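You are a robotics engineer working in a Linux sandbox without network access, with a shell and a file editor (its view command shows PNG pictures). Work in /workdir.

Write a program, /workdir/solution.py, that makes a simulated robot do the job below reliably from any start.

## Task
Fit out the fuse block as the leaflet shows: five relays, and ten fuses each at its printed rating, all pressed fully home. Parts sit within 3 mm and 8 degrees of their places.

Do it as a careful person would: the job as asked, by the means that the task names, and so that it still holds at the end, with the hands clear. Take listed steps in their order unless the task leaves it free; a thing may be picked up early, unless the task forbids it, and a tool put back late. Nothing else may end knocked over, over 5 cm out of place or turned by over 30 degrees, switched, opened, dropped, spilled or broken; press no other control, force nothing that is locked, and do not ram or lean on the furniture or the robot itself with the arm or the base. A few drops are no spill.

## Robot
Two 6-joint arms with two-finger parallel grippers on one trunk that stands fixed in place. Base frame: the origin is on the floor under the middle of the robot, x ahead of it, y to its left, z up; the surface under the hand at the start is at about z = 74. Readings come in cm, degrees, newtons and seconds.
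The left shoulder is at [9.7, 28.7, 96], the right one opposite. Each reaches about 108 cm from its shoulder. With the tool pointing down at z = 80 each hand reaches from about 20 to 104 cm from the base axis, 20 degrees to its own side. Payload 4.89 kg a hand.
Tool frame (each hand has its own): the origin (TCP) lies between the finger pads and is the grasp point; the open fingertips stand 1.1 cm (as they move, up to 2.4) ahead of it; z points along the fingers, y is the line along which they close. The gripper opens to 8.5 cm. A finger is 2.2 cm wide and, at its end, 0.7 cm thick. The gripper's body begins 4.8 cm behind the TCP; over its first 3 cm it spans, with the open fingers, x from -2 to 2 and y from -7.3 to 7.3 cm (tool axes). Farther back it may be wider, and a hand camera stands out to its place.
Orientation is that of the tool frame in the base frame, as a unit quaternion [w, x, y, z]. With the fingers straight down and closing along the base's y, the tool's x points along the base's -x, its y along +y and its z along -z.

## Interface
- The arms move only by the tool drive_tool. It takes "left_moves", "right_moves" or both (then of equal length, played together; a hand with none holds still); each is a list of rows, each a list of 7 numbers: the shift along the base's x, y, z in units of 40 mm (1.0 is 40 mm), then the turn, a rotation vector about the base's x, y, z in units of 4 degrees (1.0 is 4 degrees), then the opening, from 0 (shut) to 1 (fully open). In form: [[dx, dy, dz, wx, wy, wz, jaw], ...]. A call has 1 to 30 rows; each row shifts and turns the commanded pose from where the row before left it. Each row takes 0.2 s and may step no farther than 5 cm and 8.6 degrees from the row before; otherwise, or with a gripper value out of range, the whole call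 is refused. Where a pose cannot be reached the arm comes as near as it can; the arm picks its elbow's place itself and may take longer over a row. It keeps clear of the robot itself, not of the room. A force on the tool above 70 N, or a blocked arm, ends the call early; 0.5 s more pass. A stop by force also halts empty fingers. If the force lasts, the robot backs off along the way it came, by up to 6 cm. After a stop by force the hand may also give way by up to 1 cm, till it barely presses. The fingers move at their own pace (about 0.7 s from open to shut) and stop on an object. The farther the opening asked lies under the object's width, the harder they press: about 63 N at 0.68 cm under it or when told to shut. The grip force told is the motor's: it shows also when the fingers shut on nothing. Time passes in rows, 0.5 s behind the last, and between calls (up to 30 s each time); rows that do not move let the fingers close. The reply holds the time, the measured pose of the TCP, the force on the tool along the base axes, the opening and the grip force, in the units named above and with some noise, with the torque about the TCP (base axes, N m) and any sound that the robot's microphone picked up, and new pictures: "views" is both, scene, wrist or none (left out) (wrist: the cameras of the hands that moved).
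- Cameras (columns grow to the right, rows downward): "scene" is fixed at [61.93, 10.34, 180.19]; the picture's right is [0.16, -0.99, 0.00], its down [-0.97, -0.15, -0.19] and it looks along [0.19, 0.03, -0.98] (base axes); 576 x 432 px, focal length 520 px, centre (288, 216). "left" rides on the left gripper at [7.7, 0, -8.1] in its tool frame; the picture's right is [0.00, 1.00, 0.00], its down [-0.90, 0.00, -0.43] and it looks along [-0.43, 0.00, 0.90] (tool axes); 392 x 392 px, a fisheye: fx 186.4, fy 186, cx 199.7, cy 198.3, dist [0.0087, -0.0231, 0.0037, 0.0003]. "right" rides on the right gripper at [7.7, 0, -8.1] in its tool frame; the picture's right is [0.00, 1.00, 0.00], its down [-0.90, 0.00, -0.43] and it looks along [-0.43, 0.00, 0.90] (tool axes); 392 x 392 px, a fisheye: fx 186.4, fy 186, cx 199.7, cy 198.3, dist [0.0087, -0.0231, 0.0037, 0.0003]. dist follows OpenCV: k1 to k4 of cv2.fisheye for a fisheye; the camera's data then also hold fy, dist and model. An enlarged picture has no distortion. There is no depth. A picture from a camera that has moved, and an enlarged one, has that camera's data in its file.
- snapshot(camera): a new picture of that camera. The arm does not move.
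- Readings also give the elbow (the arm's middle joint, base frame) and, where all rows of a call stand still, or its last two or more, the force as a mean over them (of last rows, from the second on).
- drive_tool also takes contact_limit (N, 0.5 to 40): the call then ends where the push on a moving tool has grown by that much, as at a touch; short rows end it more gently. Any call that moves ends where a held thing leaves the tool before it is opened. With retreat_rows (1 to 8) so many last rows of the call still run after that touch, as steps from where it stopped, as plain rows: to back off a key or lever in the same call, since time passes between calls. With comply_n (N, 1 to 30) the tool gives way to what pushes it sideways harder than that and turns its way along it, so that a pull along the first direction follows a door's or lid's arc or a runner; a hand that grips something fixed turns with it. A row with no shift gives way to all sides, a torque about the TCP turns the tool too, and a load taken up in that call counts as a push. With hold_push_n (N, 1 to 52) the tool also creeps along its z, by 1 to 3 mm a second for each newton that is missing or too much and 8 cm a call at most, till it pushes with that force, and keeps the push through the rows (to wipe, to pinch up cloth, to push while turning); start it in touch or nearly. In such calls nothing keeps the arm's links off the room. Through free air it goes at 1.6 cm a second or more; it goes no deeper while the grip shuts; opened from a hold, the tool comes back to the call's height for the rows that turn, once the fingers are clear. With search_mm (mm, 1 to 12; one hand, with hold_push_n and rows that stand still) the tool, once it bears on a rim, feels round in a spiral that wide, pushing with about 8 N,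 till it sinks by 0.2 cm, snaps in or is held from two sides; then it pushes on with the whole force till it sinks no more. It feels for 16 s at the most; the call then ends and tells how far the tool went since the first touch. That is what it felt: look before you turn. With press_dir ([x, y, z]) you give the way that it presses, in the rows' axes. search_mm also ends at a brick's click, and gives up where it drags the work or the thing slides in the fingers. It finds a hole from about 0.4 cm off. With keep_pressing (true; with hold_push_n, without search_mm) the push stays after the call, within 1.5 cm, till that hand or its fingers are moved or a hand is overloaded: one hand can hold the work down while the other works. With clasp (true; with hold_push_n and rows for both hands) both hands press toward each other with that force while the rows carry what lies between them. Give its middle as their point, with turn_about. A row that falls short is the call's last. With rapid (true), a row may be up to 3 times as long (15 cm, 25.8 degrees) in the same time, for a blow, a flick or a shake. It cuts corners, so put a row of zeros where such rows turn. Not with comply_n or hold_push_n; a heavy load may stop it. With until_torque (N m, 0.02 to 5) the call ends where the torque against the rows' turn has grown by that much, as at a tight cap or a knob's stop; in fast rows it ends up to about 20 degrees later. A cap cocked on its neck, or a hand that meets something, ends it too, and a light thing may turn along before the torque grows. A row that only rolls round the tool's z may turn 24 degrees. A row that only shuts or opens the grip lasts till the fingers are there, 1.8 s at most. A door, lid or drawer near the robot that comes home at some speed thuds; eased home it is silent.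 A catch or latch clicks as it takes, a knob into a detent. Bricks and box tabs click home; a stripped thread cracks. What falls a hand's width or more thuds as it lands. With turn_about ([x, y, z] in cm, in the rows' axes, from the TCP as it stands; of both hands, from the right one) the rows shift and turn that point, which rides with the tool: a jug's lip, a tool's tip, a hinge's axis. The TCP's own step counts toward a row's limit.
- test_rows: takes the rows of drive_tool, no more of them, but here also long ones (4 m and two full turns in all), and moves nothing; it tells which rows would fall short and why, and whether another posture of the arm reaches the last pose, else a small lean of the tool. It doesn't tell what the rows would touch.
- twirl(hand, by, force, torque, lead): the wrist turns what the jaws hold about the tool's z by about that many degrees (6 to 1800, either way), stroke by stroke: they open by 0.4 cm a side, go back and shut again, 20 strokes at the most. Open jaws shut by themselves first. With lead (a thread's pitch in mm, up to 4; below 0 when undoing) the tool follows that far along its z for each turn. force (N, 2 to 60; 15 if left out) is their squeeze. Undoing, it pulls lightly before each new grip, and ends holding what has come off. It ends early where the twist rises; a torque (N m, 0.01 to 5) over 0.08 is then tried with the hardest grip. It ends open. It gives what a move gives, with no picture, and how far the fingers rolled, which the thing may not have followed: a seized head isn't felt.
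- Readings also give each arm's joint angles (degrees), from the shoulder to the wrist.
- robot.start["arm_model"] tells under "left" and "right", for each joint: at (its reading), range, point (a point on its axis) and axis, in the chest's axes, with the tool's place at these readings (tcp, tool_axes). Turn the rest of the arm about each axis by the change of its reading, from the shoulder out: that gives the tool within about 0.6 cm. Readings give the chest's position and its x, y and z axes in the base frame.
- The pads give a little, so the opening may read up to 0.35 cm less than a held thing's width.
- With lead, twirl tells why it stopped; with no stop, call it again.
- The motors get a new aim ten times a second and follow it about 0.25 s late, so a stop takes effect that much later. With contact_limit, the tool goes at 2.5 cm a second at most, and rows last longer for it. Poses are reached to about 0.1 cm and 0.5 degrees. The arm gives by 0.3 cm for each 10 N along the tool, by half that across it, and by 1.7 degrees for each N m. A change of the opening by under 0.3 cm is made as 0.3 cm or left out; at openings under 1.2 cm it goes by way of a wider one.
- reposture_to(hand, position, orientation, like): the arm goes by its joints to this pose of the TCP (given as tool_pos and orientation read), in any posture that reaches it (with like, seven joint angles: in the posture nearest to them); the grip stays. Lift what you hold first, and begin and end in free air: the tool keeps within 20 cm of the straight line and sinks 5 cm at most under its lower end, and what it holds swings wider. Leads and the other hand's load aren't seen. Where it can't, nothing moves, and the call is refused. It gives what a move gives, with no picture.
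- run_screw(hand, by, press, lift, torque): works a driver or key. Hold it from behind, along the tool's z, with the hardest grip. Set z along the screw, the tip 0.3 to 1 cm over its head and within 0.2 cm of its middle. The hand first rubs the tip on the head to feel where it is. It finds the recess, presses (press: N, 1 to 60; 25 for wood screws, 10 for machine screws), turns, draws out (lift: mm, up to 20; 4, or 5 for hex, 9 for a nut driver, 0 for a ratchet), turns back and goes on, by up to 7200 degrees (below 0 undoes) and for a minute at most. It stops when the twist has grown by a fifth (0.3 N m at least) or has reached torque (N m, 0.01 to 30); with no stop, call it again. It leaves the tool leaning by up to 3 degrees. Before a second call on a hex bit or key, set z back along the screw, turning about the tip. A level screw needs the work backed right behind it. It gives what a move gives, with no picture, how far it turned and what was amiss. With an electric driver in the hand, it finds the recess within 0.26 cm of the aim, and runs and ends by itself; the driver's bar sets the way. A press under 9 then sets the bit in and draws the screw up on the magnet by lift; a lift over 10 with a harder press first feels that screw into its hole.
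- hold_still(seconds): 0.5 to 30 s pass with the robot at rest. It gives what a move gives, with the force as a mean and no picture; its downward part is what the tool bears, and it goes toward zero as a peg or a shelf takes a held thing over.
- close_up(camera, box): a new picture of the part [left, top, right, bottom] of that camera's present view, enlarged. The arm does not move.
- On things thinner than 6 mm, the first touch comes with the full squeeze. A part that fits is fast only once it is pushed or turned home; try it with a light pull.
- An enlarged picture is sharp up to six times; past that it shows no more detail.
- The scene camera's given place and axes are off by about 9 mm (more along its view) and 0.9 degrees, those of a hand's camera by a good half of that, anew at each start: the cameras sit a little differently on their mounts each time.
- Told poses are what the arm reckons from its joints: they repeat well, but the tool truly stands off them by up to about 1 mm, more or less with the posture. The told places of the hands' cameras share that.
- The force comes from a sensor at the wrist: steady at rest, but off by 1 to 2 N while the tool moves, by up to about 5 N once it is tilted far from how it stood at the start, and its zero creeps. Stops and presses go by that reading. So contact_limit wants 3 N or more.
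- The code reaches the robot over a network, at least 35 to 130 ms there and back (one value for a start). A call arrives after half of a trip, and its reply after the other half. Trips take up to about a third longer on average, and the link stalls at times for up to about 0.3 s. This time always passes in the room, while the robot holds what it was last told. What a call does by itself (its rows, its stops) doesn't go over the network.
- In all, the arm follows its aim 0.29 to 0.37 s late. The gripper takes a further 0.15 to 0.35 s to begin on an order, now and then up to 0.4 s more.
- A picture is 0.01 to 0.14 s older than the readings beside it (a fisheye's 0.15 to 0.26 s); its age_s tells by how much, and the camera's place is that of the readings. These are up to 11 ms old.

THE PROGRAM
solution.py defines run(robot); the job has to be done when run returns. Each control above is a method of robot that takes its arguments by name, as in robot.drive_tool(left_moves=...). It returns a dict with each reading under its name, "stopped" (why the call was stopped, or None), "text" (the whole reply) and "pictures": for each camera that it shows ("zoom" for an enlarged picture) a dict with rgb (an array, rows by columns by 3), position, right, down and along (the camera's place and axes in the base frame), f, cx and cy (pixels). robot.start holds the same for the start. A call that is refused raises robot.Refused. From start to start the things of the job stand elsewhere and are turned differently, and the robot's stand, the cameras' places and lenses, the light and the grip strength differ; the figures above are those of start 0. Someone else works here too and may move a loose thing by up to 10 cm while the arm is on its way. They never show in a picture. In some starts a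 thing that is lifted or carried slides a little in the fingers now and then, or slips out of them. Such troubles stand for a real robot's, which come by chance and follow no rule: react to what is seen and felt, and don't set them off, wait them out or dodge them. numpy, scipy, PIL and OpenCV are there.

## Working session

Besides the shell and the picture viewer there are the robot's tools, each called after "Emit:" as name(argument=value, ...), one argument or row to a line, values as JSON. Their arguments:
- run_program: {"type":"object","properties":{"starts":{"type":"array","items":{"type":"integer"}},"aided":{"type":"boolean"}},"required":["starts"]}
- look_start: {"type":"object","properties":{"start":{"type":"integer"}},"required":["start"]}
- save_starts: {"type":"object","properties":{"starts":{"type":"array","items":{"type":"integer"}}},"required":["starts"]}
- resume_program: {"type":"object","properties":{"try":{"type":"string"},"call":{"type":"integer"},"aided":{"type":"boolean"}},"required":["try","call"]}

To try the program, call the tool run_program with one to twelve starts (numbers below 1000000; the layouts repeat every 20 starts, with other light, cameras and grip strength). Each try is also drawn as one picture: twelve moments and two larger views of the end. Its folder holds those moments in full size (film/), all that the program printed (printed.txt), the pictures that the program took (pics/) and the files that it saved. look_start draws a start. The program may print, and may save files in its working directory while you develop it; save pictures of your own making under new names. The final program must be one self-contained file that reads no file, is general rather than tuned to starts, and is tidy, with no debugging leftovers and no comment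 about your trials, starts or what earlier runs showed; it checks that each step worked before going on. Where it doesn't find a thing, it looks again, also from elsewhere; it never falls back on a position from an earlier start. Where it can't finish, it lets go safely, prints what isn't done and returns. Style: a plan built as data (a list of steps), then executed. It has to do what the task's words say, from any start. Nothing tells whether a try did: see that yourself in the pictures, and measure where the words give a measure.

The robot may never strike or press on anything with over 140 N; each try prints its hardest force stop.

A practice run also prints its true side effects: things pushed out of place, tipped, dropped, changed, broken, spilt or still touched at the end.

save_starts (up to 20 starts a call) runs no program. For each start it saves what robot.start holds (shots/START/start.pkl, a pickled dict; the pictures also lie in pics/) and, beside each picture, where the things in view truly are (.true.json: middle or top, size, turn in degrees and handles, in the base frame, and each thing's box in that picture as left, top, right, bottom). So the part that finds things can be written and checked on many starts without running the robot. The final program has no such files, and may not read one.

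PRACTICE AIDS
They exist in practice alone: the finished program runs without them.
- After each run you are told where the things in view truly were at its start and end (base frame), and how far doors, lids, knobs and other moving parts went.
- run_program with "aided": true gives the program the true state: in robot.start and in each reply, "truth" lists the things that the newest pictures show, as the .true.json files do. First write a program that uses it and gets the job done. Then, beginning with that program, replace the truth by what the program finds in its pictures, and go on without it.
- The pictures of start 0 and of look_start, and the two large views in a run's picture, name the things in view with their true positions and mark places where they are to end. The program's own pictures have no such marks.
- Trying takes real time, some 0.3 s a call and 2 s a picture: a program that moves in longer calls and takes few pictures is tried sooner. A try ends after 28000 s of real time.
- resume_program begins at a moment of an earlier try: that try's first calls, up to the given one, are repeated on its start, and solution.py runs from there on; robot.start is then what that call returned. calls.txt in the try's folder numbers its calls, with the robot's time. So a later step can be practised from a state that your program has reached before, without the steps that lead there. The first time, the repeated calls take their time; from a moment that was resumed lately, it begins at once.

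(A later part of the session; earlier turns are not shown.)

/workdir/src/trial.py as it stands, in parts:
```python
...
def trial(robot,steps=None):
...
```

```bash
cd /workdir/src; cat planner.py moves.py
```

```text
from stock import *  # build: drop

# ---------------------------------------------------------------- choosing grips and resting places

# The ways to pinch each shape: the axis to close along, the width, the height of the middle of the pads' patch, and a cost.
PINCHES = {FUSE: [(EY, 0.89, 2.03, 0), (EX, 2.92, 2.03, 1.5), (EX, 2.92, 1.2, 3), (EZ, 3.43, 0.44, 8)],
           CUBE: [(EX, 2.8, 1.5, 0), (EY, 2.8, 1.5, 0), (EZ, 3.7, 0.75, 3)],
           CAN: [(rot(EZ, yaw) @ EX, 2.92, 1.75, 0) for yaw in range(0, 180, 15)] + [(EZ, 4.3, 1.05, 3)]}
SINKS = {0.9: 0.0, 0.6: 0.6, 0.34: 1.5, 0.1: 3.0}
MARGINS = (1.3, 0.9, 0.55)
HOVER = 4.0
MOVE_COST = 3.0

# The most that the tool may lean (degrees) at each kind of place, and the lean that costs one point.
LEANS = {"pick": (62, 30), "block": (36, 12), "holder": (50, 22), "tray": (50, 25), "bench": (62, 30)}

Transfer = collections.namedtuple("Transfer", "hand width opening tool grip target rest")


def pad_point(R, sink, width):
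    """The middle of the pad's level cross-section at a height over its lowest corner, in the tool's frame."""
    sine, cosine = abs(R[2, 0]) + 1e-9, abs(R[2, 2])
    across = min(PAD_HALF_WIDTH, sink / sine / 2)
    return np.array([np.copysign(PAD_HALF_WIDTH - across, -R[2, 0]), 0, fingertip(width) - (sink - across * sine) / cosine])


def grasps(T, axis, width, height):
    """Tool poses for one pinch of a part at T, the same in the frame of the part as the fingers set it, and their costs."""
    patch, closing = apply(T, height * EZ), T[:3, :3] @ axis
    if abs(closing[2]) < 0.2:
        T, closing = swung(T, patch, closing, unit(closing * (1, 1, 0))), unit(closing * (1, 1, 0))
    tools, costs = [], []
    for y, lean in itertools.product((closing, -closing), range(-60, 61, 5)):
        z = rot(y, lean) @ unit(y * y[2] - EZ)
        R = np.c_[np.cross(y, z), y, z]
        for sink, cost in SINKS.items():
            tools.append(pose(R, patch - R @ pad_point(R, sink, width)))
            costs.append(cost + 2 * max(0.0, -R[2, 0]))
    return np.array(tools), inv(T) @ np.array(tools), np.array(costs)


def posture_cost(arm, tools, rest):
    """How awkward each tool pose is for the arm (infinite if out of reach), and the joint angles."""
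    most, usual = LEANS[rest]
    lean = np.degrees(np.arccos(np.clip(-tools[:, 2, 2], -1, 1)))
    q, spare = arm.ik(tools)
    lifted, spare_lifted = arm.ik(pose(p=(HOVER + 1.5) * EZ) @ tools)
    spare, bend = np.minimum(spare, spare_lifted), np.minimum(q[:, 2], lifted[:, 2])
    cost = (lean / usual) ** 2 + np.maximum(0, 30 - bend) / 6 + np.maximum(0, 14 - spare) / 4
    return np.where((lean < most) & (spare > 4) & (bend > 15), cost, np.inf), q


def crowding_cost(clutter, arm, tools, boxes):
    """How tight it is round the hand at each tool pose; infinite where it doesn't fit."""
    _, room, low = clutter.admits(arm, tools, boxes)
    cost, fits = np.full(len(tools), np.inf), (room > 0.05) & (low > 0.05)
    if fits.any():
        _, beside, _ = clutter.admits(arm, pose(p=0.4 * EZ) @ tools[fits], boxes)
        cost[fits] = np.where(beside > 0, 0.2 / (room[fits] + 0.1) + 1.2 / (np.abs(beside) + 0.1), np.inf)
    return cost


class Planner(Stock):
    """Works out how to bring a part to its seat: at once, or after standing it up, or after laying it down in the open."""

    def __init__(self, robot):
        super().__init__(robot)
        self.mishaps = []

    def shunning_cost(self, tools):
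        """Grows with each mishap at a tool pose much like these, so that another way is tried."""
        cost = np.zeros(len(tools))
        for T in self.mishaps:
            alike = np.einsum("nij,ij->n", tools[:, :3, :3], T[:3, :3]) > 1 + 2 * np.cos(np.radians(25))
            cost += 3 * (alike & (np.linalg.norm(tools[:, :3, 3] - T[:3, 3], axis=1) < 2))
        return cost

    def picks(self, hand, part, T):
        """The grasps that this hand can make, as arrays: width, opening, tool pose, grip, joint angles, cost."""
        clutter, found = self.clutter(hand, [part]), []
        for axis, width, height, price in PINCHES[part.shape]:
            rise = abs(T[2, :3] @ axis)
            if rise > (0.6 if part.rest == "askew" and T is part.T else 0.2):
                continue
            tools, grips, costs = grasps(T, axis, width, height)
            awkward, q = posture_cost(hand.arm, tools, "pick")
            usable = np.isfinite(awkward)
            if usable.any():
                tight = np.array([crowding_cost(clutter, hand.arm, tools[usable], gripper_boxes(width + margin, width))
                                  + 1 / (margin / 2 + 0.1) for margin in MARGINS])
                costs = price + 4 * rise + costs[usable] + awkward[usable] + tight.min(0) + self.shunning_cost(tools[usable])
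                columns = np.full(len(costs), width), width + np.array(MARGINS)[tight.argmin(0)], tools[usable], grips[usable], q[usable], costs
                found.append([column[np.isfinite(costs)] for column in columns])
        return [np.concatenate(column) for column in zip(*found)]

    def transfers(self, part, T, targets, like=None):
        """Ways to bring a part from T to the targets (pose, kind of place, cost), the best first and one per target."""
        found, places = [], np.array([target[0] for target in targets])
        for hand in self.hands.values() if like is None else [like.hand]:
            picks = self.picks(hand, part, T) if targets else []
            if not picks or not len(picks[0]):
                continue
            widths, openings, tools, grips, q, costs = picks
            if like is not None:
                costs = costs + [min(2.0, gap(tool, like.tool)[1] / 10) for tool in tools]
            rests = np.array([target[1] for target in targets])
            i, j = np.nonzero(grips[:, :3, 2] @ places[:, 2, :3].T < -0.45)
            ends = places[j] @ grips[i]
            total = costs[i] + np.array([target[2] for target in targets])[j] + self.shunning_cost(ends)
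            for rest in set(rests[j]):
                these = rests[j] == rest
                awkward, q_end = posture_cost(hand.arm, ends[these], rest)
                total[these] += awkward + 0.004 * np.abs(q_end - q[i[these]]).max(1)
            order, clutter, fitting = np.argsort(total)[:np.isfinite(total).sum()], self.clutter(hand, [part]), 0
            for first in range(0, min(len(order), 6000), 600):
                batch = order[first:first + 600]
                for width in set(widths[i[batch]]):
                    these = batch[widths[i[batch]] == width]
                    total[these] += crowding_cost(clutter, hand.arm, ends[these], gripper_boxes(width + MARGINS[-1], width))
                for k in batch[np.isfinite(total[batch])]:
                    transfer = Transfer(hand, widths[i[k]], openings[i[k]], tools[i[k]], grips[i[k]], *targets[j[k]][:2])
                    found.append((total[k] + (hand is not self.working), j[k], transfer))
                    fitting += 1
                if fitting > 100:
                    break
        best = {}
        for cost, j, transfer in sorted(found, key=lambda entry: entry[0]):
            best.setdefault(j, (cost, transfer))
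        return list(best.values())

    def open_spots(self, part, T):
        """Places on the bench in front of the fixtures with nothing else near, and what it costs to carry a part there."""
        points = apply(self.block, [(x, y, -BLOCK_HEIGHT) for x in (-14, -19, -24, -29) for y in range(-35, 36, 7)])
        boxes = self.fixture_boxes() + [box for other in self.parts if other is not part for box in other.boxes()]
        clear = Clutter(self.top, boxes).distance(points).min(1)
        costs = np.linalg.norm(points - T[:3, 3], axis=1) / 15 + np.maximum(0, 9 - clear) / 2
        return [(points[k], costs[k]) for k in np.argsort(costs) if clear[k] > 5][:10]

    def targets(self, part, T, seat, moves):
        """Where a part may go when so many moves are left."""
        shape = part.shape
        if moves == 1:
            return [(place, "block", 0) for place in turned(seat, (0, 180) if shape is FUSE else (0,))]
        if moves == 3:
            turns = [rot(EZ, yaw) @ LYING @ rot(EZ, roll) for yaw in range(0, 360, 15) for roll in range(0, 360, 180 if shape is FUSE else 90)]
            return [(shape.resting(R, point), "bench", cost) for point, cost in self.open_spots(part, T) for R in turns]
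        rack = {FUSE: "holder", CAN: "tray"}.get(shape)
        yaws = range(0, 360, 180 if shape is FUSE else 15)
        free = [place for place in self.rack_places(rack) if not self.taken(place, part)] if rack else []
        targets = [(target, rack, 0) for place in free for target in turned(place, yaws)]
        if shape is not FUSE:
            targets += [(shape.resting(rot(EZ, yaw), point), "bench", cost + 8 * (shape is CAN))
                        for point, cost in self.open_spots(part, T) for yaw in yaws]
        return targets

    def way(self, part, T, seat, moves):
        """The cost and the first transfer of a way to the seat in just so many moves, or None."""
        for cost, transfer in self.transfers(part, T, self.targets(part, T, seat, moves))[:6]:
            rest = self.way(part, transfer.target, seat, moves - 1) if moves > 1 else (0,)
            if rest is not None:
                return cost + rest[0], transfer
        return None

    def next_transfer(self, part, seat):
        """The cost of the best way to the seat and its first transfer; None if there is no way."""
        fewest, ways = 1 if part.upright else 3 if part.rest == "askew" else 2, []
        for moves in [*range(fewest, 4), *range(fewest - 1, 1, -1)]:
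            way = self.way(part, part.T, seat, moves)
            if way is not None:
                ways.append((way[0] + MOVE_COST * moves, way[1]))
            if ways and min(cost for cost, _ in ways) < (MOVE_COST + 7) * (moves + 1):
                break
        return min(ways, key=lambda way: way[0], default=None)
from planner import *  # build: drop

# ---------------------------------------------------------------- taking parts up and setting them down

MOST_PUSH = 56.0

# The height (cm) over its place under which a part's pins must be in their slots.
ENTERED = {"block": 0.96, "holder": 0.9, "tray": 0.8, "bench": 0.45}

# Where to try next (cm, in the part's frame) when its pins meet a rim.
FEELERS = [(0, 0), (0, 0), (0, 0.17), (0, -0.17), (0.2, 0), (-0.2, 0), (0, 0.33), (0, -0.33)]

# How far a part's pose in the fingers may be off, along (cm) and about (degrees) the tool's axes.
UNMOVED, WELL_KNOWN = (0.03, 0.02, 0.03, 0.2, 0.5, 0.2), (0.04, 0.06, 0.07, 1, 1, 1)
ROUGHLY_KNOWN, SLID = (0.2, 0.1, 0.25, 2, 7, 2), (0.4, 0.02, 0.4, 0.2, 6, 0.2)


def follow(view, shape, held, spread, lead):
    """The pose of a shape in the fingers and how well it fits: near the last one, unless another fits better by a lead."""
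    kept, agreement = fit_pose(view, shape, held, spread, reach=0.03 + spread[2])
    results = [(agreement + lead, agreement, kept)]
    if agreement + lead < 0.92:
        middle = apply(held, shape.middle)
        sight = unit((middle - view.eye) * (1, 0, 1))
        flat = view.square_on(pose(view.T[:3, :3] * (1, -1, -1), middle), 4.4, 0.03)
        guesses = [pose(rot(EY, angle), middle + depth * sight) @ pose(p=-middle) @ held
                   for angle in range(-30, 31, 6) for depth in (-0.5, 0, 0.5, 1, 1.5)]
        for _, T in search(flat, shape, guesses, 2.2)[:4]:
            T = shifted(T, (middle - apply(T, shape.middle))[1] * EY)
            for reach in (0.12, 0.05):
                T, agreement = fit_pose(view, shape, T, SLID, reach=reach)
            results.append((agreement, agreement, T))
    _, agreement, T = max(results, key=lambda result: result[0])
    return T, agreement


class Mover(Planner):
    """Carries out transfers, and checks each move by sight and touch."""

    def relook(self, hand, part):
        """From close above a part: sets its pose right, with a relay's turn from its label."""
        view = hand.close_up(part.middle, 3.6)
        spread = {"askew": LOOSE, "bench": SQUARE}.get(part.rest, RACKED)
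        merit, T = match(view, hand.wood, part.kind, [part.T], 0.5, spread, self.fixture_boxes(), self.boxes_near(part.middle, part))
        self.note("relook", view, part.kind, merit, T, part.T)  # build: drop
        if merit < FAIR_MERIT:
            raise Trouble(f"the {part.kind} is no longer where it was")
        part.rest, part.T = self.squared(part.shape, T)
        if part.upright and part.kind in LABELS:
            part.T, sure = read_label(view, part.kind, part.T)
            if not sure:
                raise Trouble(f"the {part.kind}'s label can't be read")

    def approach(self, part, seat, transfer):
        """Brings a hand over the part, till what it sees there agrees with the transfer; returns the transfer."""
        for _ in range(4):
            hand, before, over = transfer.hand, part.T, shifted(transfer.tool, HOVER * EZ)
            self.attempted = transfer.tool
            self.take_turn(hand)
            hand.opening = transfer.opening
            self.travel(hand, over)
            hand.settle(over)
            self.relook(hand, part)
            off, angle = gap(before, part.T)
            again = self.transfers(part, part.T, [(transfer.target, transfer.rest, 0)], transfer) if off < 0.8 and angle < 12 else []
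            way = again[0] if again else self.next_transfer(part, seat)
            if way is None:
                raise Trouble(f"there is no way to grip the {part.kind}")
            last, transfer = transfer, way[1]
            off, angle = gap(last.tool, transfer.tool)
            if transfer.hand is hand and off < 1.5 and angle < 14:
                return transfer
        raise Trouble(f"the {part.kind} looks different each time")

    def take(self, part, transfer):
        hand, near = transfer.hand, shifted(transfer.tool, 0.6 * EZ)
        if abs(hand.width - transfer.opening) > 0.2:
            hand.grip(transfer.opening)
        hand.settle(shifted(transfer.tool, HOVER * EZ))
        if not hand.line(near, step=0.4, contact_limit=5):
            raise Trouble(f"the fingers met something over the {part.kind}")
        hand.line(transfer.tool, step=0.15, still=1, contact_limit=5)
        if gap(hand.measured, transfer.tool)[0] > 0.3:
            raise Trouble(f"the fingers met something beside the {part.kind}")
        held = inv(hand.measured) @ transfer.tool @ inv(transfer.grip)
        hand.grip(0)
        self.note("grip", None, transfer.width, hand.width, hand.force)  # build: drop
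        endwise = abs(held[1, 2]) > 0.9
        pinched = [corners for corners in (part.shape.corners, np.concatenate(part.shape.body))[:1 + endwise]
                   if -0.4 < hand.width - (np.ptp(corners[:, 2]) if endwise else transfer.width) < 0.25]
        if not pinched:
            raise Trouble(f"the fingers didn't close on the {part.kind}")
        middle = (pinched[0].max(0) + pinched[0].min(0)) / 2
        hand.part, hand.held = part, shifted(held, -apply(held, middle)[1] * EY)
        self.parts.remove(part)
        view = hand.load_view()
        hand.held, agreement = follow(view, part.shape, hand.held, ROUGHLY_KNOWN if part.rest == "askew" or endwise else WELL_KNOWN, 0.3)
        self.note("gripped", view, part.kind, agreement, held, hand.held)  # build: drop
        hand.outline = traced(view, part.shape, hand.held)
        hand.rise(HOVER)
        self.check_grip(hand)

    def check_grip(self, hand):
        if hand.width < 0.4:
            raise Trouble(f"the {hand.part.kind} slipped out of the fingers")

    def locate_load(self, hand):
        """Looks whether the part has slid in the fingers, and if so, to where."""
        self.check_grip(hand)
        view = hand.load_view()
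        held, agreement = follow(view, hand.outline, hand.held, UNMOVED, 0.06)
        self.note("load", view, hand.part.kind, agreement, hand.held, held)  # build: drop
        if agreement < 0.55:
            raise Trouble(f"the {hand.part.kind} has slid far in the fingers")
        hand.held = held

    def locate_seat(self, hand, seat):
        """The seat's pose as the hand's camera sees it from here, which takes out the arm's own error."""
        eye = (hand.measured @ hand.mount)[:3, 3]
        view = hand.close_up(seat[:3, 3] + 1.5 * unit((eye - seat[:3, 3]) * (1, 1, 0)), 6.5)
        blinds = [box.moved(hand.measured) for box in hand.load] + [box for part in self.parts for box in part.boxes()]
        for _, block in search(view.square_on(seat, 9, 0.04), self.block_shape, [self.block], 0.4, blinds=blinds):
            block, agreement = fit_pose(view, self.block_shape, block, (0.1, 0.1, 0.15, 0.2, 0.2, 0.3), blinds, 0.1, seat)
            seen = block @ inv(self.block) @ seat
            self.note("seat", view, agreement, seen[:3, 3] - seat[:3, 3], block)  # build: drop
            if agreement > 0.6 and gap(seen, seat)[0] < 0.4:
                return pose(seat[:3, :3], seen[:3, 3])
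        return seat

    def set_in(self, transfer):
        """Carries the part to its target, and lowers it till it rests there; in the block, presses it home."""
        hand, target, rest = transfer.hand, transfer.target, transfer.rest
        depth = 0.0 if rest == "bench" else -hand.part.shape.corners[:, 2].min()
        over = shifted(target, (depth + 1.6) * EZ)
        self.attempted = target @ transfer.grip
        self.travel(hand, over @ inv(hand.held))
        for feeler in FEELERS:
            hand.settle(over @ inv(hand.held))
            self.locate_load(hand)
            place = self.locate_seat(hand, target) if rest == "block" else target
            tool = place @ pose(p=(*feeler, 0)) @ inv(hand.held)
            off, angle = gap(inv(hand.held), transfer.grip)
            _, room, low = self.clutter(hand).admits(hand.arm, [tool], gripper_boxes(hand.width))
            if rest != "bench" and off > 1.2 or angle > 25 or min(room[0], low[0]) < -0.15:
                raise Trouble(f"the {hand.part.kind} sits badly in the fingers")
            hand.settle(shifted(tool, (depth + 0.5) * EZ))
            hand.line(shifted(tool, -0.3 * EZ), step=0.15, still=1, contact_limit=11 if rest == "block" else 3.5)
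            self.check_grip(hand)
            height = hand.measured[2, 3] - tool[2, 3]
            self.note("lower", None, rest, feeler, height, hand.force, hand.heard)  # build: drop
            if height < ENTERED[rest] and (rest != "block" or self.press(hand, place)):
                return
            hand.rise(depth + 0.5)
        raise Trouble(f"the {hand.part.kind} doesn't go into its place")

    def press(self, hand, seat):
        """Pushes straight down, harder step by step, till the part snaps in or bears firmly. Tells whether it is home."""
        def height():
            return (hand.measured @ hand.held)[2, 3] - seat[2, 3]

        while "snap" not in hand.heard and hand.force[2] < (MOST_PUSH if height() > 0.12 else 30) and height() > -0.3:
            if hand.aim[2, 3] < hand.measured[2, 3] - 4 or not hand.line(shifted(hand.aim, -0.4 * EZ), step=0.2, slack=5):
                break
        snapped = "snap" in hand.heard
        self.note("press", None, height(), hand.force, hand.heard)  # build: drop
        hand.line(shifted(hand.aim, hand.measured[:3, 3] - hand.aim[:3, 3]), step=0.8, slack=5)
        if not snapped:
            self.locate_load(hand)
        return snapped or height() < 0.2

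    def release(self, hand):
        """Opens as far as there is room, and lifts the hand clear."""
        clutter, hand.part = self.clutter(hand), None
        roomy = [margin for margin in MARGINS if clutter.room(hand.measured[None], gripper_boxes(hand.width + margin, hand.width))[0][0] > 0.15]
        hand.grip(hand.width + max(roomy, default=MARGINS[-1]))
        hand.rise(HOVER)

    def lay_down(self, hand):
        """Lowers what the hand holds onto the open bench, however it hangs, and lets go."""
        hand.rise(2.5)
        T = hand.measured @ hand.held
        tools = np.array([hand.part.shape.resting(rot(EZ, yaw) @ T[:3, :3], point) @ inv(hand.held)
                          for point, _ in self.open_spots(hand.part, T) for yaw in range(0, 360, 20)])
        awkward, q = posture_cost(hand.arm, tools, "bench")
        tool = tools[np.argmin(awkward + 0.02 * np.abs(q - hand.joints).max(1))]
        self.travel(hand, shifted(tool, 3.0 * EZ))
        hand.line(shifted(tool, -1.0 * EZ), step=0.2, contact_limit=4)
        self.release(hand)

    def carry_out(self, part, seat, transfer):
        transfer = self.approach(part, seat, transfer)
        self.note("transfer", None, part.kind, part.rest, transfer)  # build: drop
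        self.take(part, transfer)
        self.set_in(transfer)
        part.rest, part.T = transfer.rest, transfer.target
        self.release(transfer.hand)
        self.parts.append(part)
```

```bash
cd /workdir/src; cat job.py trial.py look.py world.py mock.py show.py; cat ../solution.py
```

```text
from moves import *  # build: drop

# ---------------------------------------------------------------- the job

# What the leaflet shows, from left to right.
RELAYS = list(zip(("black relay", "blue relay", "flasher", "grey relay", "black relay"), RELAY_SEATS))
FUSES = list(zip((f"{amperes} A fuse" for amperes in (30, 50, 20, 60, 40, 20, 30, 40, 60, 50)), FUSE_SEATS))


class Job(Mover):
    def __init__(self, robot):
        super().__init__(robot)
        self.attempted = None
        self.lost = collections.Counter()
        self.confirmed = []

    def seat_pose(self, seat):
        return self.block @ pose(p=(*seat, 0))

    def seated(self, kind, seat):
        """The part that is home in a seat, or None."""
        here = [part for part in self.parts if part.rest == "block" and gap(part.T, self.seat_pose(seat))[0] < 0.5]
        return here[0] if here and here[0].kind == kind else None

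    def missing(self):
        return collections.Counter(kind for kind, _ in RELAYS + FUSES) - collections.Counter(part.kind for part in self.parts)

    def survey(self):
        for rack in ("holder", "tray"):
            self.read_rack(rack)
            for x, y in LOOKOUTS:
                if (y > 0) == (rack == "holder"):
                    with contextlib.suppress(Trouble):
                        self.scan(apply(self.block, (x, y, 0)))
        self.hunt(self.block[:3, 3])
        self.note("survey", None)  # build: drop

    def hunt(self, point):
        """Looks round a place, then ever farther off, then closely at the fixtures, till all parts are accounted for."""
        def by_distance(points):
            return sorted(points, key=lambda other: np.linalg.norm((other - point)[:2]))

        racks = sorted(RACKS, key=lambda rack: np.linalg.norm(self.fixture(rack)[:3, 3] - point))
        tops = [apply(self.fixture(name), (x, y, 1.0)) for name, _, _, (long, wide), _ in FIXTURE_SIZES
                for x in np.linspace(-0.65, 0.65, int(long / 2)) * long for y in np.linspace(-1, 1, int(wide / 2)) * wide]
        lookouts, tops = by_distance(apply(self.block, [(x, y, 0) for x, y in LOOKOUTS + FAR_LOOKOUTS])), by_distance(tops)
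        looks_ = [(self.read_rack, racks[0])] * int(np.linalg.norm((self.fixture(racks[0])[:3, 3] - point)[:2]) < 10)
        looks_ += [(self.scan, point), *((self.scan, other) for other in lookouts[:2]), *((self.examine, top) for top in tops[:3])]
        looks_ += [*((self.scan, other) for other in lookouts[2:]), *((self.read_rack, rack) for rack in racks), *((self.examine, top) for top in tops[3:])]
        for look, where in looks_:
            if not self.missing() - self.lost:
                return
            with contextlib.suppress(Trouble):
                look(where)
        self.lost = self.missing()

    def free_hand(self, hand):
        """Gets a hand empty and clear of things, whatever it was doing."""
        if hand.part is not None and hand.width > 0.4:
            with contextlib.suppress(Trouble):
                return self.lay_down(hand)
        if hand.part is not None and hand.width > 0.4:
            hand.line(shifted(hand.aim, -12 * EZ), step=0.3, contact_limit=4)
        hand.part = None
        if hand.opening < hand.width:
            self.release(hand)
        else:
            hand.rise(2.0)

    def recover(self, part):
        """After a move went wrong: frees the hand, and finds out where the part is now."""
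        hand = self.working
        self.mishaps.append(self.attempted)
        carried = hand.part is not None
        self.free_hand(hand)
        if part in self.parts:
            self.parts.remove(part)
        self.hunt(apply(hand.measured @ hand.held, part.shape.middle) if carried else part.middle)

    def choose(self, places):
        """The part to move next, its seat and the transfer. Parts on the block come first, then those that stand ready."""
        def stage(part):
            on_block = (np.abs(apply(inv(self.block), part.middle)[:2]) < FIXTURE_SIZES[0][2]).all()
            return 0 if on_block else 1 if part.upright else 3 if part.rest == "askew" else 2

        for level, (kind, seat) in itertools.product(range(4), places):
            parts = [part for part in self.loose(kind) if stage(part) == level]
            ways = [(self.next_transfer(part, self.seat_pose(seat)), part) for part in parts]
            ways = [(*way, part) for way, part in ways if way is not None]
            if ways:
                cost, transfer, part = min(ways, key=lambda way: way[0])
                self.note("info", None, "  cost", round(cost, 1))  # build: drop
                return part, self.seat_pose(seat), transfer
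        return None

    def fill(self, places):
        """Brings a part of the right kind home in each of the places."""
        for _ in range(3 * len(places) + 12):
            empty = [place for place in places if not self.seated(*place)]
            choice = self.choose(empty)
            if choice is None:
                if empty: self.note("trouble", None, f"no way for {empty}, missing {self.missing()}")  # build: drop
                return
            try:
                self.carry_out(*choice)
            except Trouble as trouble:
                self.note("trouble", None, trouble)  # build: drop
                self.recover(choice[0])

    def inspect(self, places):
        """Looks at each seated part from the side, and takes back from the count those that don't sit fully home."""
        for kind, seat in places:
            part = self.seated(kind, seat)
            if part is None or part in self.confirmed:
                continue
            hand = self.nearer_hand(part.middle)
            self.look_from(hand, part.middle, 19, unit((0.75, 0, -1)))
            seen = self.locate_seat(hand, part.T)
            view, guesses = hand.close_up(part.middle, 3.8), [shifted(seen, height * EZ) for height in (0, 0.4, 0.8, 1.2)]
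            merit, T = match(view, hand.wood, kind, guesses, 0.1, (0.04, 0.04, 0.3, 1, 1, 2), self.fixture_boxes(), self.boxes_near(part.middle, part))
            self.note("inspect", view, kind, merit, T, seen)  # build: drop
            if merit < FAIR_MERIT:
                self.parts.remove(part)
                self.hunt(part.middle)
            elif T[2, 3] > seen[2, 3] + 0.3:
                part.rest, part.T = "askew", T
            else:
                self.confirmed.append(part)

    def search_again(self):
        """Gives up no part as lost before it has been looked for once more."""
        self.lost.clear()
        self.hunt(self.block[:3, 3])

    def withdraw(self):
        for hand in self.hands.values():
            if hand.part is not None:
                self.free_hand(hand)
        for hand in self.hands.values():
            with contextlib.suppress(Trouble):
                self.park(hand)


def build_plan():
    """The steps in their order; each is the name of one of Job's methods, and its arguments."""
    get_ready = [("find_block",), ("place_block", "right"), ("find_leaflet", "right"), ("calibrate_both",), ("find_leaflet", "left"), ("survey",)]
    fit_out = [("fill", RELAYS), ("fill", FUSES[:5]), ("fill", FUSES[5:]), ("inspect", RELAYS + FUSES)]
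    make_good = [("search_again",), ("fill", RELAYS + FUSES), ("inspect", RELAYS + FUSES)]
    return get_ready + fit_out + 2 * make_good


def run(robot):
    job = Job(robot)
    try:
        for name, *arguments in build_plan():
            for _ in range(3):
                try:
                    getattr(job, name)(*arguments)
                    break
                except Trouble as trouble:
                    print(f"{name}: {trouble}")
            else:
                break
    finally:
        job.withdraw()
    undone = [f"{kind} in place {i + 1}" for row in (RELAYS, FUSES) for i, (kind, seat) in enumerate(row)
              if job.seated(kind, seat) not in job.confirmed]
    print("Not done: " + ", ".join(undone) if undone else "All five relays and ten fuses are home.")
"""development wrapper: logs notes, keeps pictures and state"""
import os, traceback
from job import *
from show import *
import job
lean=lambda T:round(np.degrees(np.arccos(min(1,-T[2,2]))))
r1=lambda v,n=1:np.round(np.asarray(v,float),n).tolist()
class Counted:
    def __init__(s,robot): s.robot=robot; s.start=robot.start; s.Refused=robot.Refused; s.n=0; s.last=robot.start; s.truth=None
    def __getattr__(s,name):
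        f=getattr(s.robot,name)
        def g(**kw):
            r=f(**kw); s.n+=1
            if 'clock' in r: s.last=r
            if r.get('truth'): s.truth=r['truth']
            if r.get('stopped') and 'contact_limit' not in kw: s.log(f'   STOPPED {r["stopped"][:140]}')
            if r.get('heard') and 'snap' not in str(r['heard']): s.log(f'   HEARD {r["heard"]}')
            return r
        return g
    def log(s,t):
        with open('log.txt','a') as f: f.write(f'{s.n:4d} {t}\n')
class Dev(Job):
    def note(s,tag,view,*a):
        log=s.robot.log; n=s.robot.n; im=None
        if view is not None and tag!='calib':
            v=copy.copy(view); v.rgb=v.smooth=None; v.lens=dict(v.lens,rgb=np.asarray(v.lens['rgb'],np.uint8)); v.inside=None if v.inside.all() else v.inside; s.notes.append((n,tag,v,a,s.robot.truth,[(p.kind,p.T,p.rest) for p in s.parts],s.working.side if s.working else None,s.working.measured if s.working else None))
        if tag=='identify' and a[1]>1.5: log(f'identify {a[0]} {a[1]:.2f} {r1(apply(inv(s.block),apply(a[2],KINDS[a[0]][0].middle)))}')
        if tag=='relook': log(f' relook {a[0]} {a[1]:.2f} d={r1(a[2][:3,3]-a[3][:3,3],2)} {gap(a[2],a[3])[1]:.1f}')
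        if tag=='transfer': t=a[2]; log(f'TRANSFER {a[0]} {a[1]}>{t.rest} {t.hand.side} w{t.width} o{t.opening:.2f} lean {lean(t.tool)}>{lean(t.target@t.grip)} at {r1(apply(inv(s.block),t.target[:3,3]))}')
        if tag=='grip': log(f' grip {a[0]} {a[1]} F{r1(a[2])}')
        if tag in('load','gripped'):
            m=KINDS[a[0]][0].middle; d=apply(a[3],m)-apply(a[2],m); r=np.degrees(rotvec(a[3][:3,:3]@a[2][:3,:3].T))[1]
            log(f' {tag} {a[1]:.2f} d={r1(d,2)} r={r:.1f}'+' SLID'*bool(tag=='load' and np.abs(d).max()>.06))
        if tag=='inspect': log(f'inspect {a[0]} {a[1]:.2f} d={r1(a[2][:3,3]-a[3][:3,3],2)}')
        if tag=='seat': log(f' seat {a[0]:.2f} d={r1(a[1],2)}')
        if tag=='lower': log(f' lower {a[0]} {a[1]} h={a[2]:.2f} F{r1(a[3])} {a[4]}')
        if tag=='press': log(f'  press h={a[0]:.2f} F{r1(a[1])} {a[2]}')
        if tag=='leaflet': log(f'leaflet {a[0]:.2f} {pp(inv(s.block)@a[1])}')
        if tag=='calib' and a[0]<.72: log(f'calib poor {a[0]:.2f}')
        if tag=='trouble': log(f'TROUBLE {a[0]}')
        if tag=='info': log(' '.join(map(str,a)))
        if tag=='survey': log(f'SURVEY {len(s.parts)} missing {dict(s.missing())} '+str([(p.kind,p.rest) for p in s.parts if p.rest=='askew'])); s.dump('survey.pkl')
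        if tag in('transfer',): s.dump(f'state_{n}.pkl')
    def dump(s,name):
        pickle.dump(dict(block=s.block,leaflet=s.leaflet,parts=[(p.kind,p.T,p.rest) for p in s.parts],edges=s.block_shape.edges,
            hands={k:(h.correction,h.wood,h.told_mount,h.aim,h.opening,h.footing) for k,h in s.hands.items()}),open(name,'wb'))
def trial(robot,steps=None):
    rb=Counted(robot); jobs=[]; t0=time.time(); plan=build_plan()[:steps]
    def make(r): j=Dev(r); j.notes=[]; jobs.append(j); return j
    job.Job=make; job.build_plan=lambda:plan
    try: job.run(rb)
    except Exception as e:
        rb.log(traceback.format_exc()[-1200:]); print('FAILED',repr(e)[:200])
    finally:
        j=jobs[0]; print(rb.n,'calls',round(time.time()-t0),'s real',sum(p.rest=='block' for p in j.parts),'seated',open('log.txt').read().count('TROUBLE'),'troubles'); j.dump('end.pkl'); pickle.dump(j.notes,open('notes.pkl','wb'))
"""look at notes of a trial: look.py run tags [from] [to]"""
import sys
from data import *
from job import *
def notes(run,tags=None,lo=0,hi=1e9,most=999):
    run=glob.glob(f'/workdir/runs/*{run}')[-1] if not os.path.isdir(run) else run
    end=pickle.load(open(f'{run}/end.pkl','rb'))
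    raw=[x for x in pickle.load(open(f'{run}/notes.pkl','rb')) if (tags is None or x[1] in tags or str(x[0]) in tags) and lo<=x[0]<=hi][:most]
    return end,((n,t,View(v.lens,v.T,v.hand_boxes,v.inside),a,*r) for n,t,v,a,*r in raw)
def block_shape(end):
    s=copy.copy(BLOCK); s.edges=end['edges']; return s
def draw(end,n,t,v,a,truth,parts,*r,s=1):
    im=canvas(v,s,.8)
    if t in('relook','identify','inspect'): edges(im,v,KINDS[a[0]][0],a[2],s); txt=f'{a[0]} {a[1]:.2f}'
    elif t in('load','gripped'): edges(im,v,KINDS[a[0]][0],a[3],s); txt=f'{a[1]:.2f}'
    elif t=='seat': edges(im,v,block_shape(end),a[2],s,blinds=[b for k,T,_ in parts for b in KINDS[k][0].boxes(T)]); txt=f'{a[0]:.2f}'
    elif t=='spots':
        txt=''
        if len(a[0]): dots(im,v,a[0],s,r=2)
    else: txt=''
    return label(im,f'{n} {t} {txt}')
if __name__=='__main__':
    lo,hi=(int(sys.argv[3]),int(sys.argv[4])) if len(sys.argv)>4 else (0,1e9)
    end,ns=notes(sys.argv[1],sys.argv[2].split(','),lo,hi,12); pick=list(ns)
    save([draw(end,*x,s=1 if len(pick)>4 else 2) for x in pick],cols=4 if len(pick)>4 else 2)
"""offline worlds from the truth files (development only)"""
from data import *
NAMES={'green fuse':'30 A fuse','red fuse':'50 A fuse','yellow fuse':'20 A fuse','blue fuse':'60 A fuse','orange fuse':'40 A fuse','purple fuse':'100 A fuse','brown fuse':'70 A fuse','round flasher relay':'flasher'}
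LEAF={0:(17.8,3,-9),1:(12.5,-9.3,-8.6),3:(16.8,-13.3,11),5:(20.5,3.2,4),6:(16.4,-3,6),8:(15.2,-8.3,-2.7),9:(20.1,8.1,2.7),12:(15.4,-14,17),13:(18.8,3.2,-2.2),14:(17,-10.4,5.7),16:(16.4,-2.2,11.4),19:(16.9,-5.2,1.6)}
def populate(b,k,rng=None):
    b.block=true_block(k); x,y,yaw=LEAF.get(k,(18,-3,0)); b.leaflet=pose(rot(EZ,yaw),(x,y,-BLOCK_HEIGHT)); b.parts=[]; seen=[]
    for t in truth(k):
        kind=NAMES.get(t['name'],t['name']); p=np.array(t['centre'])
        if kind not in KINDS or any(np.linalg.norm(p-s)<.5 for s in seen): continue
        seen.append(p); shape=KINDS[kind][0]
        if t['tilt']<20: T=pose(np.eye(3) if shape is FUSE else rot(EZ,90*np.random.randint(4)),np.r_[p[:2],75.75])
        else:
            az=t['yaw']+180 if shape is not CAN else t['yaw']
            if rng is not None: az=rng.uniform(0,360)
            R=rot(EZ,az+90)@LYING; T=pose(R,p-R@shape.middle)
        rest,T=b.squared(shape,T); b.parts.append(Part(kind,T,rest))
"""kinematic stand-in for the robot (development only)"""
from show import *
class Mock:
    class Refused(Exception): pass
    def __init__(s,k):
        s.start=pickle.load(open(f'/workdir/shots/{k}/start.pkl','rb')); s.r=dict(s.start); s.T={}; s.K={}; s.calls=0; s.rows=0; s.held={'left':0,'right':0}
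        for side in ('left','right'):
            w,x,y,z=s.r[side+'_orientation']; s.T[side]=pose(Rotation.from_quat([x,y,z,w]).as_matrix(),s.r[side+'_tool_pos']); s.K[side]=Kinematics(s.start,side)
    def drive_tool(s,**kw):
        s.calls+=1
        for side in ('left','right'):
            rows=kw.get(side+'_moves')
            if rows is None: continue
            assert 1<=len(rows)<=30; s.rows+=len(rows)
            for row in rows:
                row=np.array(row); assert np.linalg.norm(row[:3])*4<5 and np.linalg.norm(row[3:6])*4<8.6,row
                T=s.T[side]; s.T[side]=pose(cv2.Rodrigues(np.radians(4*row[3:6]))[0]@T[:3,:3],T[:3,3]+4*row[:3])
                q,room=s.K[side].ik(s.T[side]); assert room[0]>0,(q,room)
            x,y,z,w=Rotation.from_matrix(s.T[side][:3,:3]).as_quat(); j=np.zeros(7); j[s.K[side].used]=q[0]
            s.r={**s.r,side+'_orientation':[w,x,y,z],side+'_tool_pos':list(s.T[side][:3,3]),side+'_joint angles':list(j),side+'_width':max(s.held[side],row[6]*8.5),'stopped':None}
        return s.r
def truth(k):
    out={}
    for n in ('scene','left','right'):
        for t in json.load(open(f'/workdir/shots/{k}/pics/000_{n}.true.json'))['things']: out[(t['name'],*t['centre'])]=t
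    return list(out.values())
def true_block(k):
    return pose(p=np.array([t for t in truth(k) if t['name']=='purple fuse'][0]['centre'])+[2.45,-35.7,2.18])
"""development drawing helpers"""
from reach import *
from PIL import Image
import pickle,json,time,glob,os
np.set_printoptions(precision=3,suppress=True,linewidth=200)
def canvas(view,s=2,gamma=1.0):
    im=np.clip(255*(view.rgb/255)**gamma,0,255).astype(np.uint8)
    return cv2.resize(im,None,fx=s,fy=s,interpolation=cv2.INTER_CUBIC)
def dots(im,view,pts,s=2,col=(255,0,255),r=0):
    for u in view.pixel(np.asarray(pts).reshape(-1,3)):
        x,y=int(round((u[0]+.5)*s-.5)),int(round((u[1]+.5)*s-.5))
        if 0<=x<im.shape[1] and 0<=y<im.shape[0]:
            if r: cv2.circle(im,(x,y),r,col,-1)
            else: im[y,x]=col
def edges(im,view,shape,T,s=2,col=(255,0,255),blinds=(),r=0):
    dots(im,view,apply(T,shape.seen_edges(T,view.eye,view.hand_boxes+list(blinds))[:,:3]),s,col,r)
def boxes(im,view,bs,s=2,col=(0,255,255)):
    for b in bs:
        c=b.corners()
        for i in range(8):
            for j in (1,2,4):
                if not i&j: dots(im,view,np.linspace(c[i],c[i|j],int(20+np.linalg.norm(c[i]-c[i|j])*6)),s,col)
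def label(im,t,y=14):
    cv2.putText(im,t,(3,y),0,.45,(0,0,0),3); cv2.putText(im,t,(3,y),0,.45,(255,255,0),1); return im
def save(ims,name='a',cols=3):
    w=max(i.shape[1] for i in ims);h=max(i.shape[0] for i in ims); cols=min(cols,len(ims))
    M=np.zeros((h*((len(ims)+cols-1)//cols),w*cols,3),np.uint8)
    for k,i in enumerate(ims): M[k//cols*h:k//cols*h+i.shape[0],k%cols*w:k%cols*w+i.shape[1]]=i if i.ndim==3 else i[...,None]
    Image.fromarray(M).save(f'/workdir/v/{name}.png')
def pp(T): return str(np.r_[T[:3,3],np.degrees(rotvec(T[:3,:3]))].round(2))
import sys; sys.path.insert(0,'/workdir/src')
from trial import trial
def run(robot): trial(robot)
```

```bash
cd /workdir; cat > solution.py <<'E'
import sys; sys.path.insert(0,'/workdir/src')
from trial import trial
def run(robot): trial(robot)
E
df -h /workdir | tail -1; du -sh runs
```

```text
/dev/vda        252G  4.7G   77G   6% /
2.2G	runs
```

Emit:
run_program(
  starts=[100,102,103,107,110,111],
  aided=true,
)

```text
start 100: the program ran to its end; ended at 1399 s after 889 calls; force stops 0; side effects: none; picture: runs/012_start100/film.png
truly, at the start (base frame, cm): green fuse middle [101.3, 37.6, 74.4], turned -3.0 degrees; red fuse middle [84.0, 35.5, 76.2], turned -90.0 degrees; yellow fuse middle [96.8, 24.1, 74.4], turned -67.0 degrees; blue fuse middle [72.3, 29.4, 74.4], turned -61.0 degrees; orange fuse middle [89.0, 40.7, 76.2], turned -90.0 degrees; yellow fuse middle [84.0, 38.1, 76.2], turned -90.0 degrees; green fuse middle [77.4, 37.7, 74.4], turned -79.0 degrees; orange fuse middle [86.3, 21.5, 74.7], turned 90.0 degrees; blue fuse middle [89.0, 32.9, 76.2], turned -90.0 degrees; red fuse middle [89.0, 38.1, 76.2], turned -90.0 degrees; black relay middle [96.1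, -20.4, 75.4], turned 59.0 degrees; blue relay middle [84.0, -29.2, 76.5], turned -90.0 degrees; round flasher relay middle [96.3, -11.6, 75.5], turned -145.0 degrees; grey relay middle [73.7, -1.4, 75.4], turned -145.0 degrees; black relay middle [84.0, -24.2, 76.5], turned -90.0 degrees; purple fuse middle [84.0, 40.7, 76.2], turned -90.0 degrees
truly, at the end (base frame, cm): green fuse middle [84.3, 1.1, 78.9], turned 90.0 degrees; red fuse middle [84.3, 14.1, 78.8], turned -90.0 degrees; yellow fuse middle [84.3, 3.7, 78.9], turned -90.0 degrees; blue fuse middle [84.3, -4.1, 78.8], turned -90.0 degrees; orange fuse middle [84.3, 6.3, 78.9], turned -90.0 degrees; yellow fuse middle [84.3, 11.5, 78.8], turned -90.0 degrees; green fuse middle [84.3, 16.7, 78.9], turned -90.0 degrees; orange fuse middle [84.3, -1.5, 78.9], turned -90.0 degrees; blue fuse middle [84.3, 8.9, 78.8], turned -90.0 degrees; red fuse middle [84.3, -6.7, 78.8], turned -90.0 degrees; black relay middle [89.9, -5.4, 79.2], turned -90.0 degrees; blue relay middle [89.9, 10.2, 79.2], turned -90.0 degrees; round flasher relay middle [89.9, 5.0, 79.5], turned -91.0 degrees; grey relay middle [89.9, -0.2, 79.2], turned -90.0 degrees; black relay middle [89.9, 15.4, 79.2], turned -90.0 degrees
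All five relays and ten fuses are home.
889 calls 1189 s real 15 seated 0 troubles

start 102: the program ran to its end; ended at 1658 s after 1091 calls; force stops 0; side effects: none; picture: runs/012_start102/film.png
truly, at the start (base frame, cm): green fuse middle [74.0, 20.5, 76.2], turned -90.0 degrees; red fuse middle [69.0, 20.5, 76.2], turned -90.0 degrees; yellow fuse middle [88.5, 14.5, 74.4], turned -18.0 degrees; blue fuse middle [60.3, 15.0, 74.4], turned 75.0 degrees; orange fuse middle [88.0, 26.4, 74.4], turned 171.0 degrees; yellow fuse middle [61.1, 30.1, 74.4], turned -52.0 degrees; green fuse middle [61.3, 8.4, 74.4], turned -81.0 degrees; orange fuse middle [74.0, 15.3, 76.2], turned -90.0 degrees; blue fuse middle [74.0, 17.9, 76.2], turned -90.0 degrees; red fuse middle [79.5, 28.2, 74.4], turned -28.0 degrees; black relay middle [74.0, -39.2, 76.5], turned -90.0 degrees; blue relay middle [53.7, -39.7, 75.4], turned 94.0 degrees; round flasher relay middle [81.1, -30.4, 75.5], turned 47.0 degrees; grey relay middle [70.7, -26.5, 75.7], turned -90.0 degrees; black relay middle [69.0, -39.2, 76.5], turned -90.0 degrees; purple fuse middle [69.0, 25.7, 76.2], turned -90.0 degrees
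truly, at the end (base frame, cm): green fuse middle [69.3, 1.7, 78.9], turned -90.0 degrees; red fuse middle [69.3, -0.9, 78.8], turned -90.0 degrees; yellow fuse middle [69.3, -11.3, 78.9], turned -90.0 degrees; blue fuse middle [69.3, -19.1, 78.8], turned 90.0 degrees; orange fuse middle [69.3, -16.5, 78.8], turned 90.0 degrees; yellow fuse middle [69.3, -3.5, 78.8], turned 90.0 degrees; green fuse middle [69.3, -13.9, 78.9], turned -90.0 degrees; orange fuse middle [69.3, -8.7, 78.8], turned -90.0 degrees; blue fuse middle [69.3, -6.1, 78.9], turned -90.0 degrees; red fuse middle [69.3, -21.7, 78.8], turned -90.0 degrees; black relay middle [74.9, 0.4, 79.2], turned -90.0 degrees; blue relay middle [74.9, -4.8, 79.2], turned -90.0 degrees; round flasher relay middle [57.6, -30.9, 76.1], turned -110.0 degrees; grey relay middle [74.9, -15.2, 79.2], turned -90.0 degrees; black relay middle [74.9, -20.4, 79.2], turned -90.0 degrees
Not done: flasher in place 3
1091 calls 1419 s real 14 seated 6 troubles

start 103: the program ran to its end; ended at 1690 s after 1004 calls; force stops 0; side effects: none; picture: runs/012_start103/film.png
truly, at the start (base frame, cm): green fuse middle [84.0, 15.5, 76.2], turned -90.0 degrees; red fuse middle [65.3, 15.2, 74.4], turned 69.0 degrees; yellow fuse middle [89.5, 6.2, 74.4], turned 97.0 degrees; blue fuse middle [67.4, 4.1, 74.4], turned 95.0 degrees; orange fuse middle [84.0, 20.7, 76.2], turned -90.0 degrees; yellow fuse middle [79.0, 18.1, 76.2], turned -90.0 degrees; green fuse middle [79.0, 12.9, 76.2], turned -90.0 degrees; orange fuse middle [83.9, 4.1, 74.6], turned -99.0 degrees; blue fuse middle [99.5, 1.4, 74.4], turned -115.0 degrees; red fuse middle [84.0, 18.1, 76.2], turned -90.0 degrees; black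 relay middle [84.0, -44.2, 76.5], turned -90.0 degrees; blue relay middle [61.1, -37.3, 75.4], turned -91.0 degrees; round flasher relay middle [82.2, -32.9, 75.5], turned -19.0 degrees; grey relay middle [66.5, -30.5, 75.4], turned -14.0 degrees; black relay middle [70.2, -41.9, 75.4], turned -130.0 degrees; purple fuse middle [79.0, 20.7, 76.2], turned -90.0 degrees
truly, at the end (base frame, cm): green fuse middle [79.3, -18.9, 78.9], turned 90.0 degrees; red fuse middle [79.3, -5.9, 78.8], turned -90.0 degrees; yellow fuse middle [79.3, -16.3, 78.8], turned 90.0 degrees; blue fuse middle [79.3, -11.1, 78.9], turned -90.0 degrees; orange fuse middle [79.3, -13.7, 78.8], turned -90.0 degrees; yellow fuse middle [79.3, -8.5, 78.9], turned -90.0 degrees; green fuse middle [79.3, -3.3, 78.8], turned -90.0 degrees; orange fuse middle [79.3, -21.5, 78.9], turned -90.0 degrees; blue fuse middle [79.3, -24.1, 78.9], turned -90.0 degrees; red fuse middle [79.3, -26.7, 78.8], turned -90.0 degrees; black relay middle [84.9, -4.6, 79.2], turned -89.0 degrees; blue relay middle [84.9, -9.8, 79.2], turned -90.0 degrees; round flasher relay middle [84.9, -15.0, 79.5], turned -91.0 degrees; grey relay middle [84.9, -20.2, 79.2], turned -90.0 degrees; black relay middle [84.9, -25.4, 79.2], turned -90.0 degrees
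All five relays and ten fuses are home.
1004 calls 1439 s real 15 seated 1 troubles

start 107: the program ran to its end; ended at 1449 s after 895 calls; force stops 0; side effects: none; picture: runs/012_start107/film.png
truly, at the start (base frame, cm): green fuse middle [95.6, 28.4, 74.4], turned 18.0 degrees; red fuse middle [79.0, 30.5, 76.2], turned -90.0 degrees; yellow fuse middle [92.8, 12.1, 74.4], turned 175.0 degrees; blue fuse middle [79.0, 25.3, 76.2], turned -90.0 degrees; orange fuse middle [94.1, 37.5, 74.4], turned -36.0 degrees; yellow fuse middle [79.0, 33.1, 76.2], turned -90.0 degrees; green fuse middle [79.0, 27.9, 76.2], turned -90.0 degrees; orange fuse middle [84.4, 18.5, 74.5], turned 44.0 degrees; blue fuse middle [92.3, 20.7, 74.4], turned -100.0 degrees; red fuse middle [88.8, 29.3, 74.4], turned 89.0 degrees; black relay middle [94.4, -31.6, 75.4], turned 85.0 degrees; blue relay middle [68.4, -31.9, 75.4], turned -95.0 degrees; round flasher relay middle [94.3, -23.5, 75.5], turned -2.0 degrees; grey relay middle [83.0, -20.0, 75.7], turned 89.0 degrees; black relay middle [79.0, -29.2, 76.5], turned -90.0 degrees; purple fuse middle [79.0, 35.7, 76.2], turned -90.0 degrees
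truly, at the end (base frame, cm): green fuse middle [79.3, -3.9, 78.8], turned 90.0 degrees; red fuse middle [79.3, 9.1, 78.9], turned -90.0 degrees; yellow fuse middle [79.3, -1.3, 78.8], turned -90.0 degrees; blue fuse middle [79.3, 3.9, 78.8], turned -90.0 degrees; orange fuse middle [79.3, 1.3, 78.8], turned -90.0 degrees; yellow fuse middle [79.3, 6.5, 78.9], turned -90.0 degrees; green fuse middle [79.3, 11.7, 78.8], turned -90.0 degrees; orange fuse middle [79.3, -6.5, 78.9], turned 90.0 degrees; blue fuse middle [79.3, -9.1, 78.9], turned -90.0 degrees; red fuse middle [79.3, -11.7, 78.9], turned 90.0 degrees; black relay middle [84.9, -10.4, 79.2], turned -90.0 degrees; blue relay middle [84.9, 5.2, 79.2], turned -90.0 degrees; round flasher relay middle [84.9, 0.0, 79.5], turned -91.0 degrees; grey relay middle [84.9, -5.2, 79.2], turned -90.0 degrees; black relay middle [84.9, 10.4, 79.2], turned -90.0 degrees
All five relays and ten fuses are home.
895 calls 1226 s real 15 seated 0 troubles

start 110: the program ran to its end; ended at 1290 s after 801 calls; force stops 0; side effects: none; picture: runs/012_start110/film.png
truly, at the start (base frame, cm): green fuse middle [69.0, 25.5, 76.2], turned -90.0 degrees; red fuse middle [51.8, 19.6, 74.4], turned 13.0 degrees; yellow fuse middle [69.0, 17.7, 76.2], turned -90.0 degrees; blue fuse middle [64.0, 20.3, 76.2], turned -90.0 degrees; orange fuse middle [83.2, 36.6, 74.4], turned -28.0 degrees; yellow fuse middle [64.0, 28.1, 76.2], turned -90.0 degrees; green fuse middle [42.9, 12.9, 74.4], turned -115.0 degrees; orange fuse middle [69.0, 20.3, 76.2], turned -90.0 degrees; blue fuse middle [69.0, 22.9, 76.2], turned -90.0 degrees; red fuse middle [82.5, 30.4, 74.4], turned 13.0 degrees; black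 relay middle [79.2, -36.4, 75.4], turned 62.0 degrees; blue relay middle [52.1, -26.7, 75.4], turned -131.0 degrees; round flasher relay middle [79.1, -27.6, 75.5], turned 173.0 degrees; grey relay middle [67.0, -22.6, 75.6], turned -90.0 degrees; black relay middle [58.6, -31.0, 75.4], turned 92.0 degrees; purple fuse middle [64.0, 30.7, 76.2], turned -90.0 degrees
truly, at the end (base frame, cm): green fuse middle [64.3, 6.7, 78.8], turned -90.0 degrees; red fuse middle [64.3, 4.1, 78.9], turned -90.0 degrees; yellow fuse middle [64.3, -6.3, 78.8], turned -90.0 degrees; blue fuse middle [64.3, -14.1, 79.0], turned -90.0 degrees; orange fuse middle [64.3, -11.5, 78.9], turned -90.0 degrees; yellow fuse middle [64.3, 1.5, 78.9], turned -90.0 degrees; green fuse middle [64.3, -8.9, 78.9], turned -90.0 degrees; orange fuse middle [64.3, -3.7, 78.8], turned -90.0 degrees; blue fuse middle [64.3, -1.1, 78.9], turned -90.0 degrees; red fuse middle [64.3, -16.7, 78.9], turned 90.0 degrees; black relay middle [69.9, 5.4, 79.2], turned -90.0 degrees; blue relay middle [69.9, 0.2, 79.2], turned -90.0 degrees; round flasher relay middle [69.9, -5.0, 79.5], turned -91.0 degrees; grey relay middle [69.9, -10.2, 79.2], turned -90.0 degrees; black relay middle [69.9, -15.4, 79.2], turned -90.0 degrees
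All five relays and ten fuses are home.
801 calls 1082 s real 15 seated 1 troubles

start 111: the program ran to its end; ended at 1569 s after 1014 calls; force stops 0; side effects: none; picture: runs/012_start111/film.png
truly, at the start (base frame, cm): green fuse middle [74.0, 15.5, 76.2], turned -90.0 degrees; red fuse middle [62.5, 11.8, 74.4], turned 78.0 degrees; yellow fuse middle [92.6, 4.7, 74.4], turned 130.0 degrees; blue fuse middle [69.0, 10.3, 76.2], turned -90.0 degrees; orange fuse middle [75.3, 24.8, 74.6], turned 78.0 degrees; yellow fuse middle [69.2, 25.7, 74.5], turned 116.0 degrees; green fuse middle [69.0, 12.9, 76.2], turned -90.0 degrees; orange fuse middle [74.0, 10.3, 76.2], turned -90.0 degrees; blue fuse middle [74.0, 12.9, 76.2], turned -90.0 degrees; red fuse middle [83.4, 21.2, 74.4], turned 115.0 degrees; black relay middle [81.5, -53.2, 75.4], turned -40.0 degrees; blue relay middle [62.3, -44.0, 75.4], turned 51.0 degrees; round flasher relay middle [79.7, -37.4, 75.5], turned 11.0 degrees; grey relay middle [69.0, -39.2, 76.5], turned -90.0 degrees; black relay middle [69.0, -44.2, 76.5], turned -90.0 degrees; purple fuse middle [69.0, 20.7, 76.2], turned -90.0 degrees
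truly, at the end (base frame, cm): green fuse middle [69.3, -3.3, 78.9], turned -90.0 degrees; red fuse middle [69.3, -5.9, 78.9], turned 90.0 degrees; yellow fuse middle [69.3, -8.5, 78.9], turned 90.0 degrees; blue fuse middle [69.3, -24.1, 78.8], turned -90.0 degrees; orange fuse middle [69.3, -21.5, 78.8], turned -90.0 degrees; yellow fuse middle [69.2, 25.7, 74.5], turned 116.0 degrees; green fuse middle [69.3, -18.9, 78.9], turned -90.0 degrees; orange fuse middle [69.3, -13.7, 78.8], turned -90.0 degrees; blue fuse middle [69.3, -11.1, 78.8], turned 90.0 degrees; red fuse middle [69.3, -26.7, 78.9], turned -90.0 degrees; black relay middle [74.9, -25.4, 79.2], turned -90.0 degrees; blue relay middle [74.9, -9.8, 79.2], turned -90.0 degrees; round flasher relay middle [74.9, -15.0, 79.5], turned -91.0 degrees; grey relay middle [74.9, -20.2, 79.2], turned -90.0 degrees; black relay middle [74.9, -4.6, 79.2], turned -90.0 degrees
Not done: 20 A fuse in place 6
1014 calls 1410 s real 14 seated 7 troubles
```

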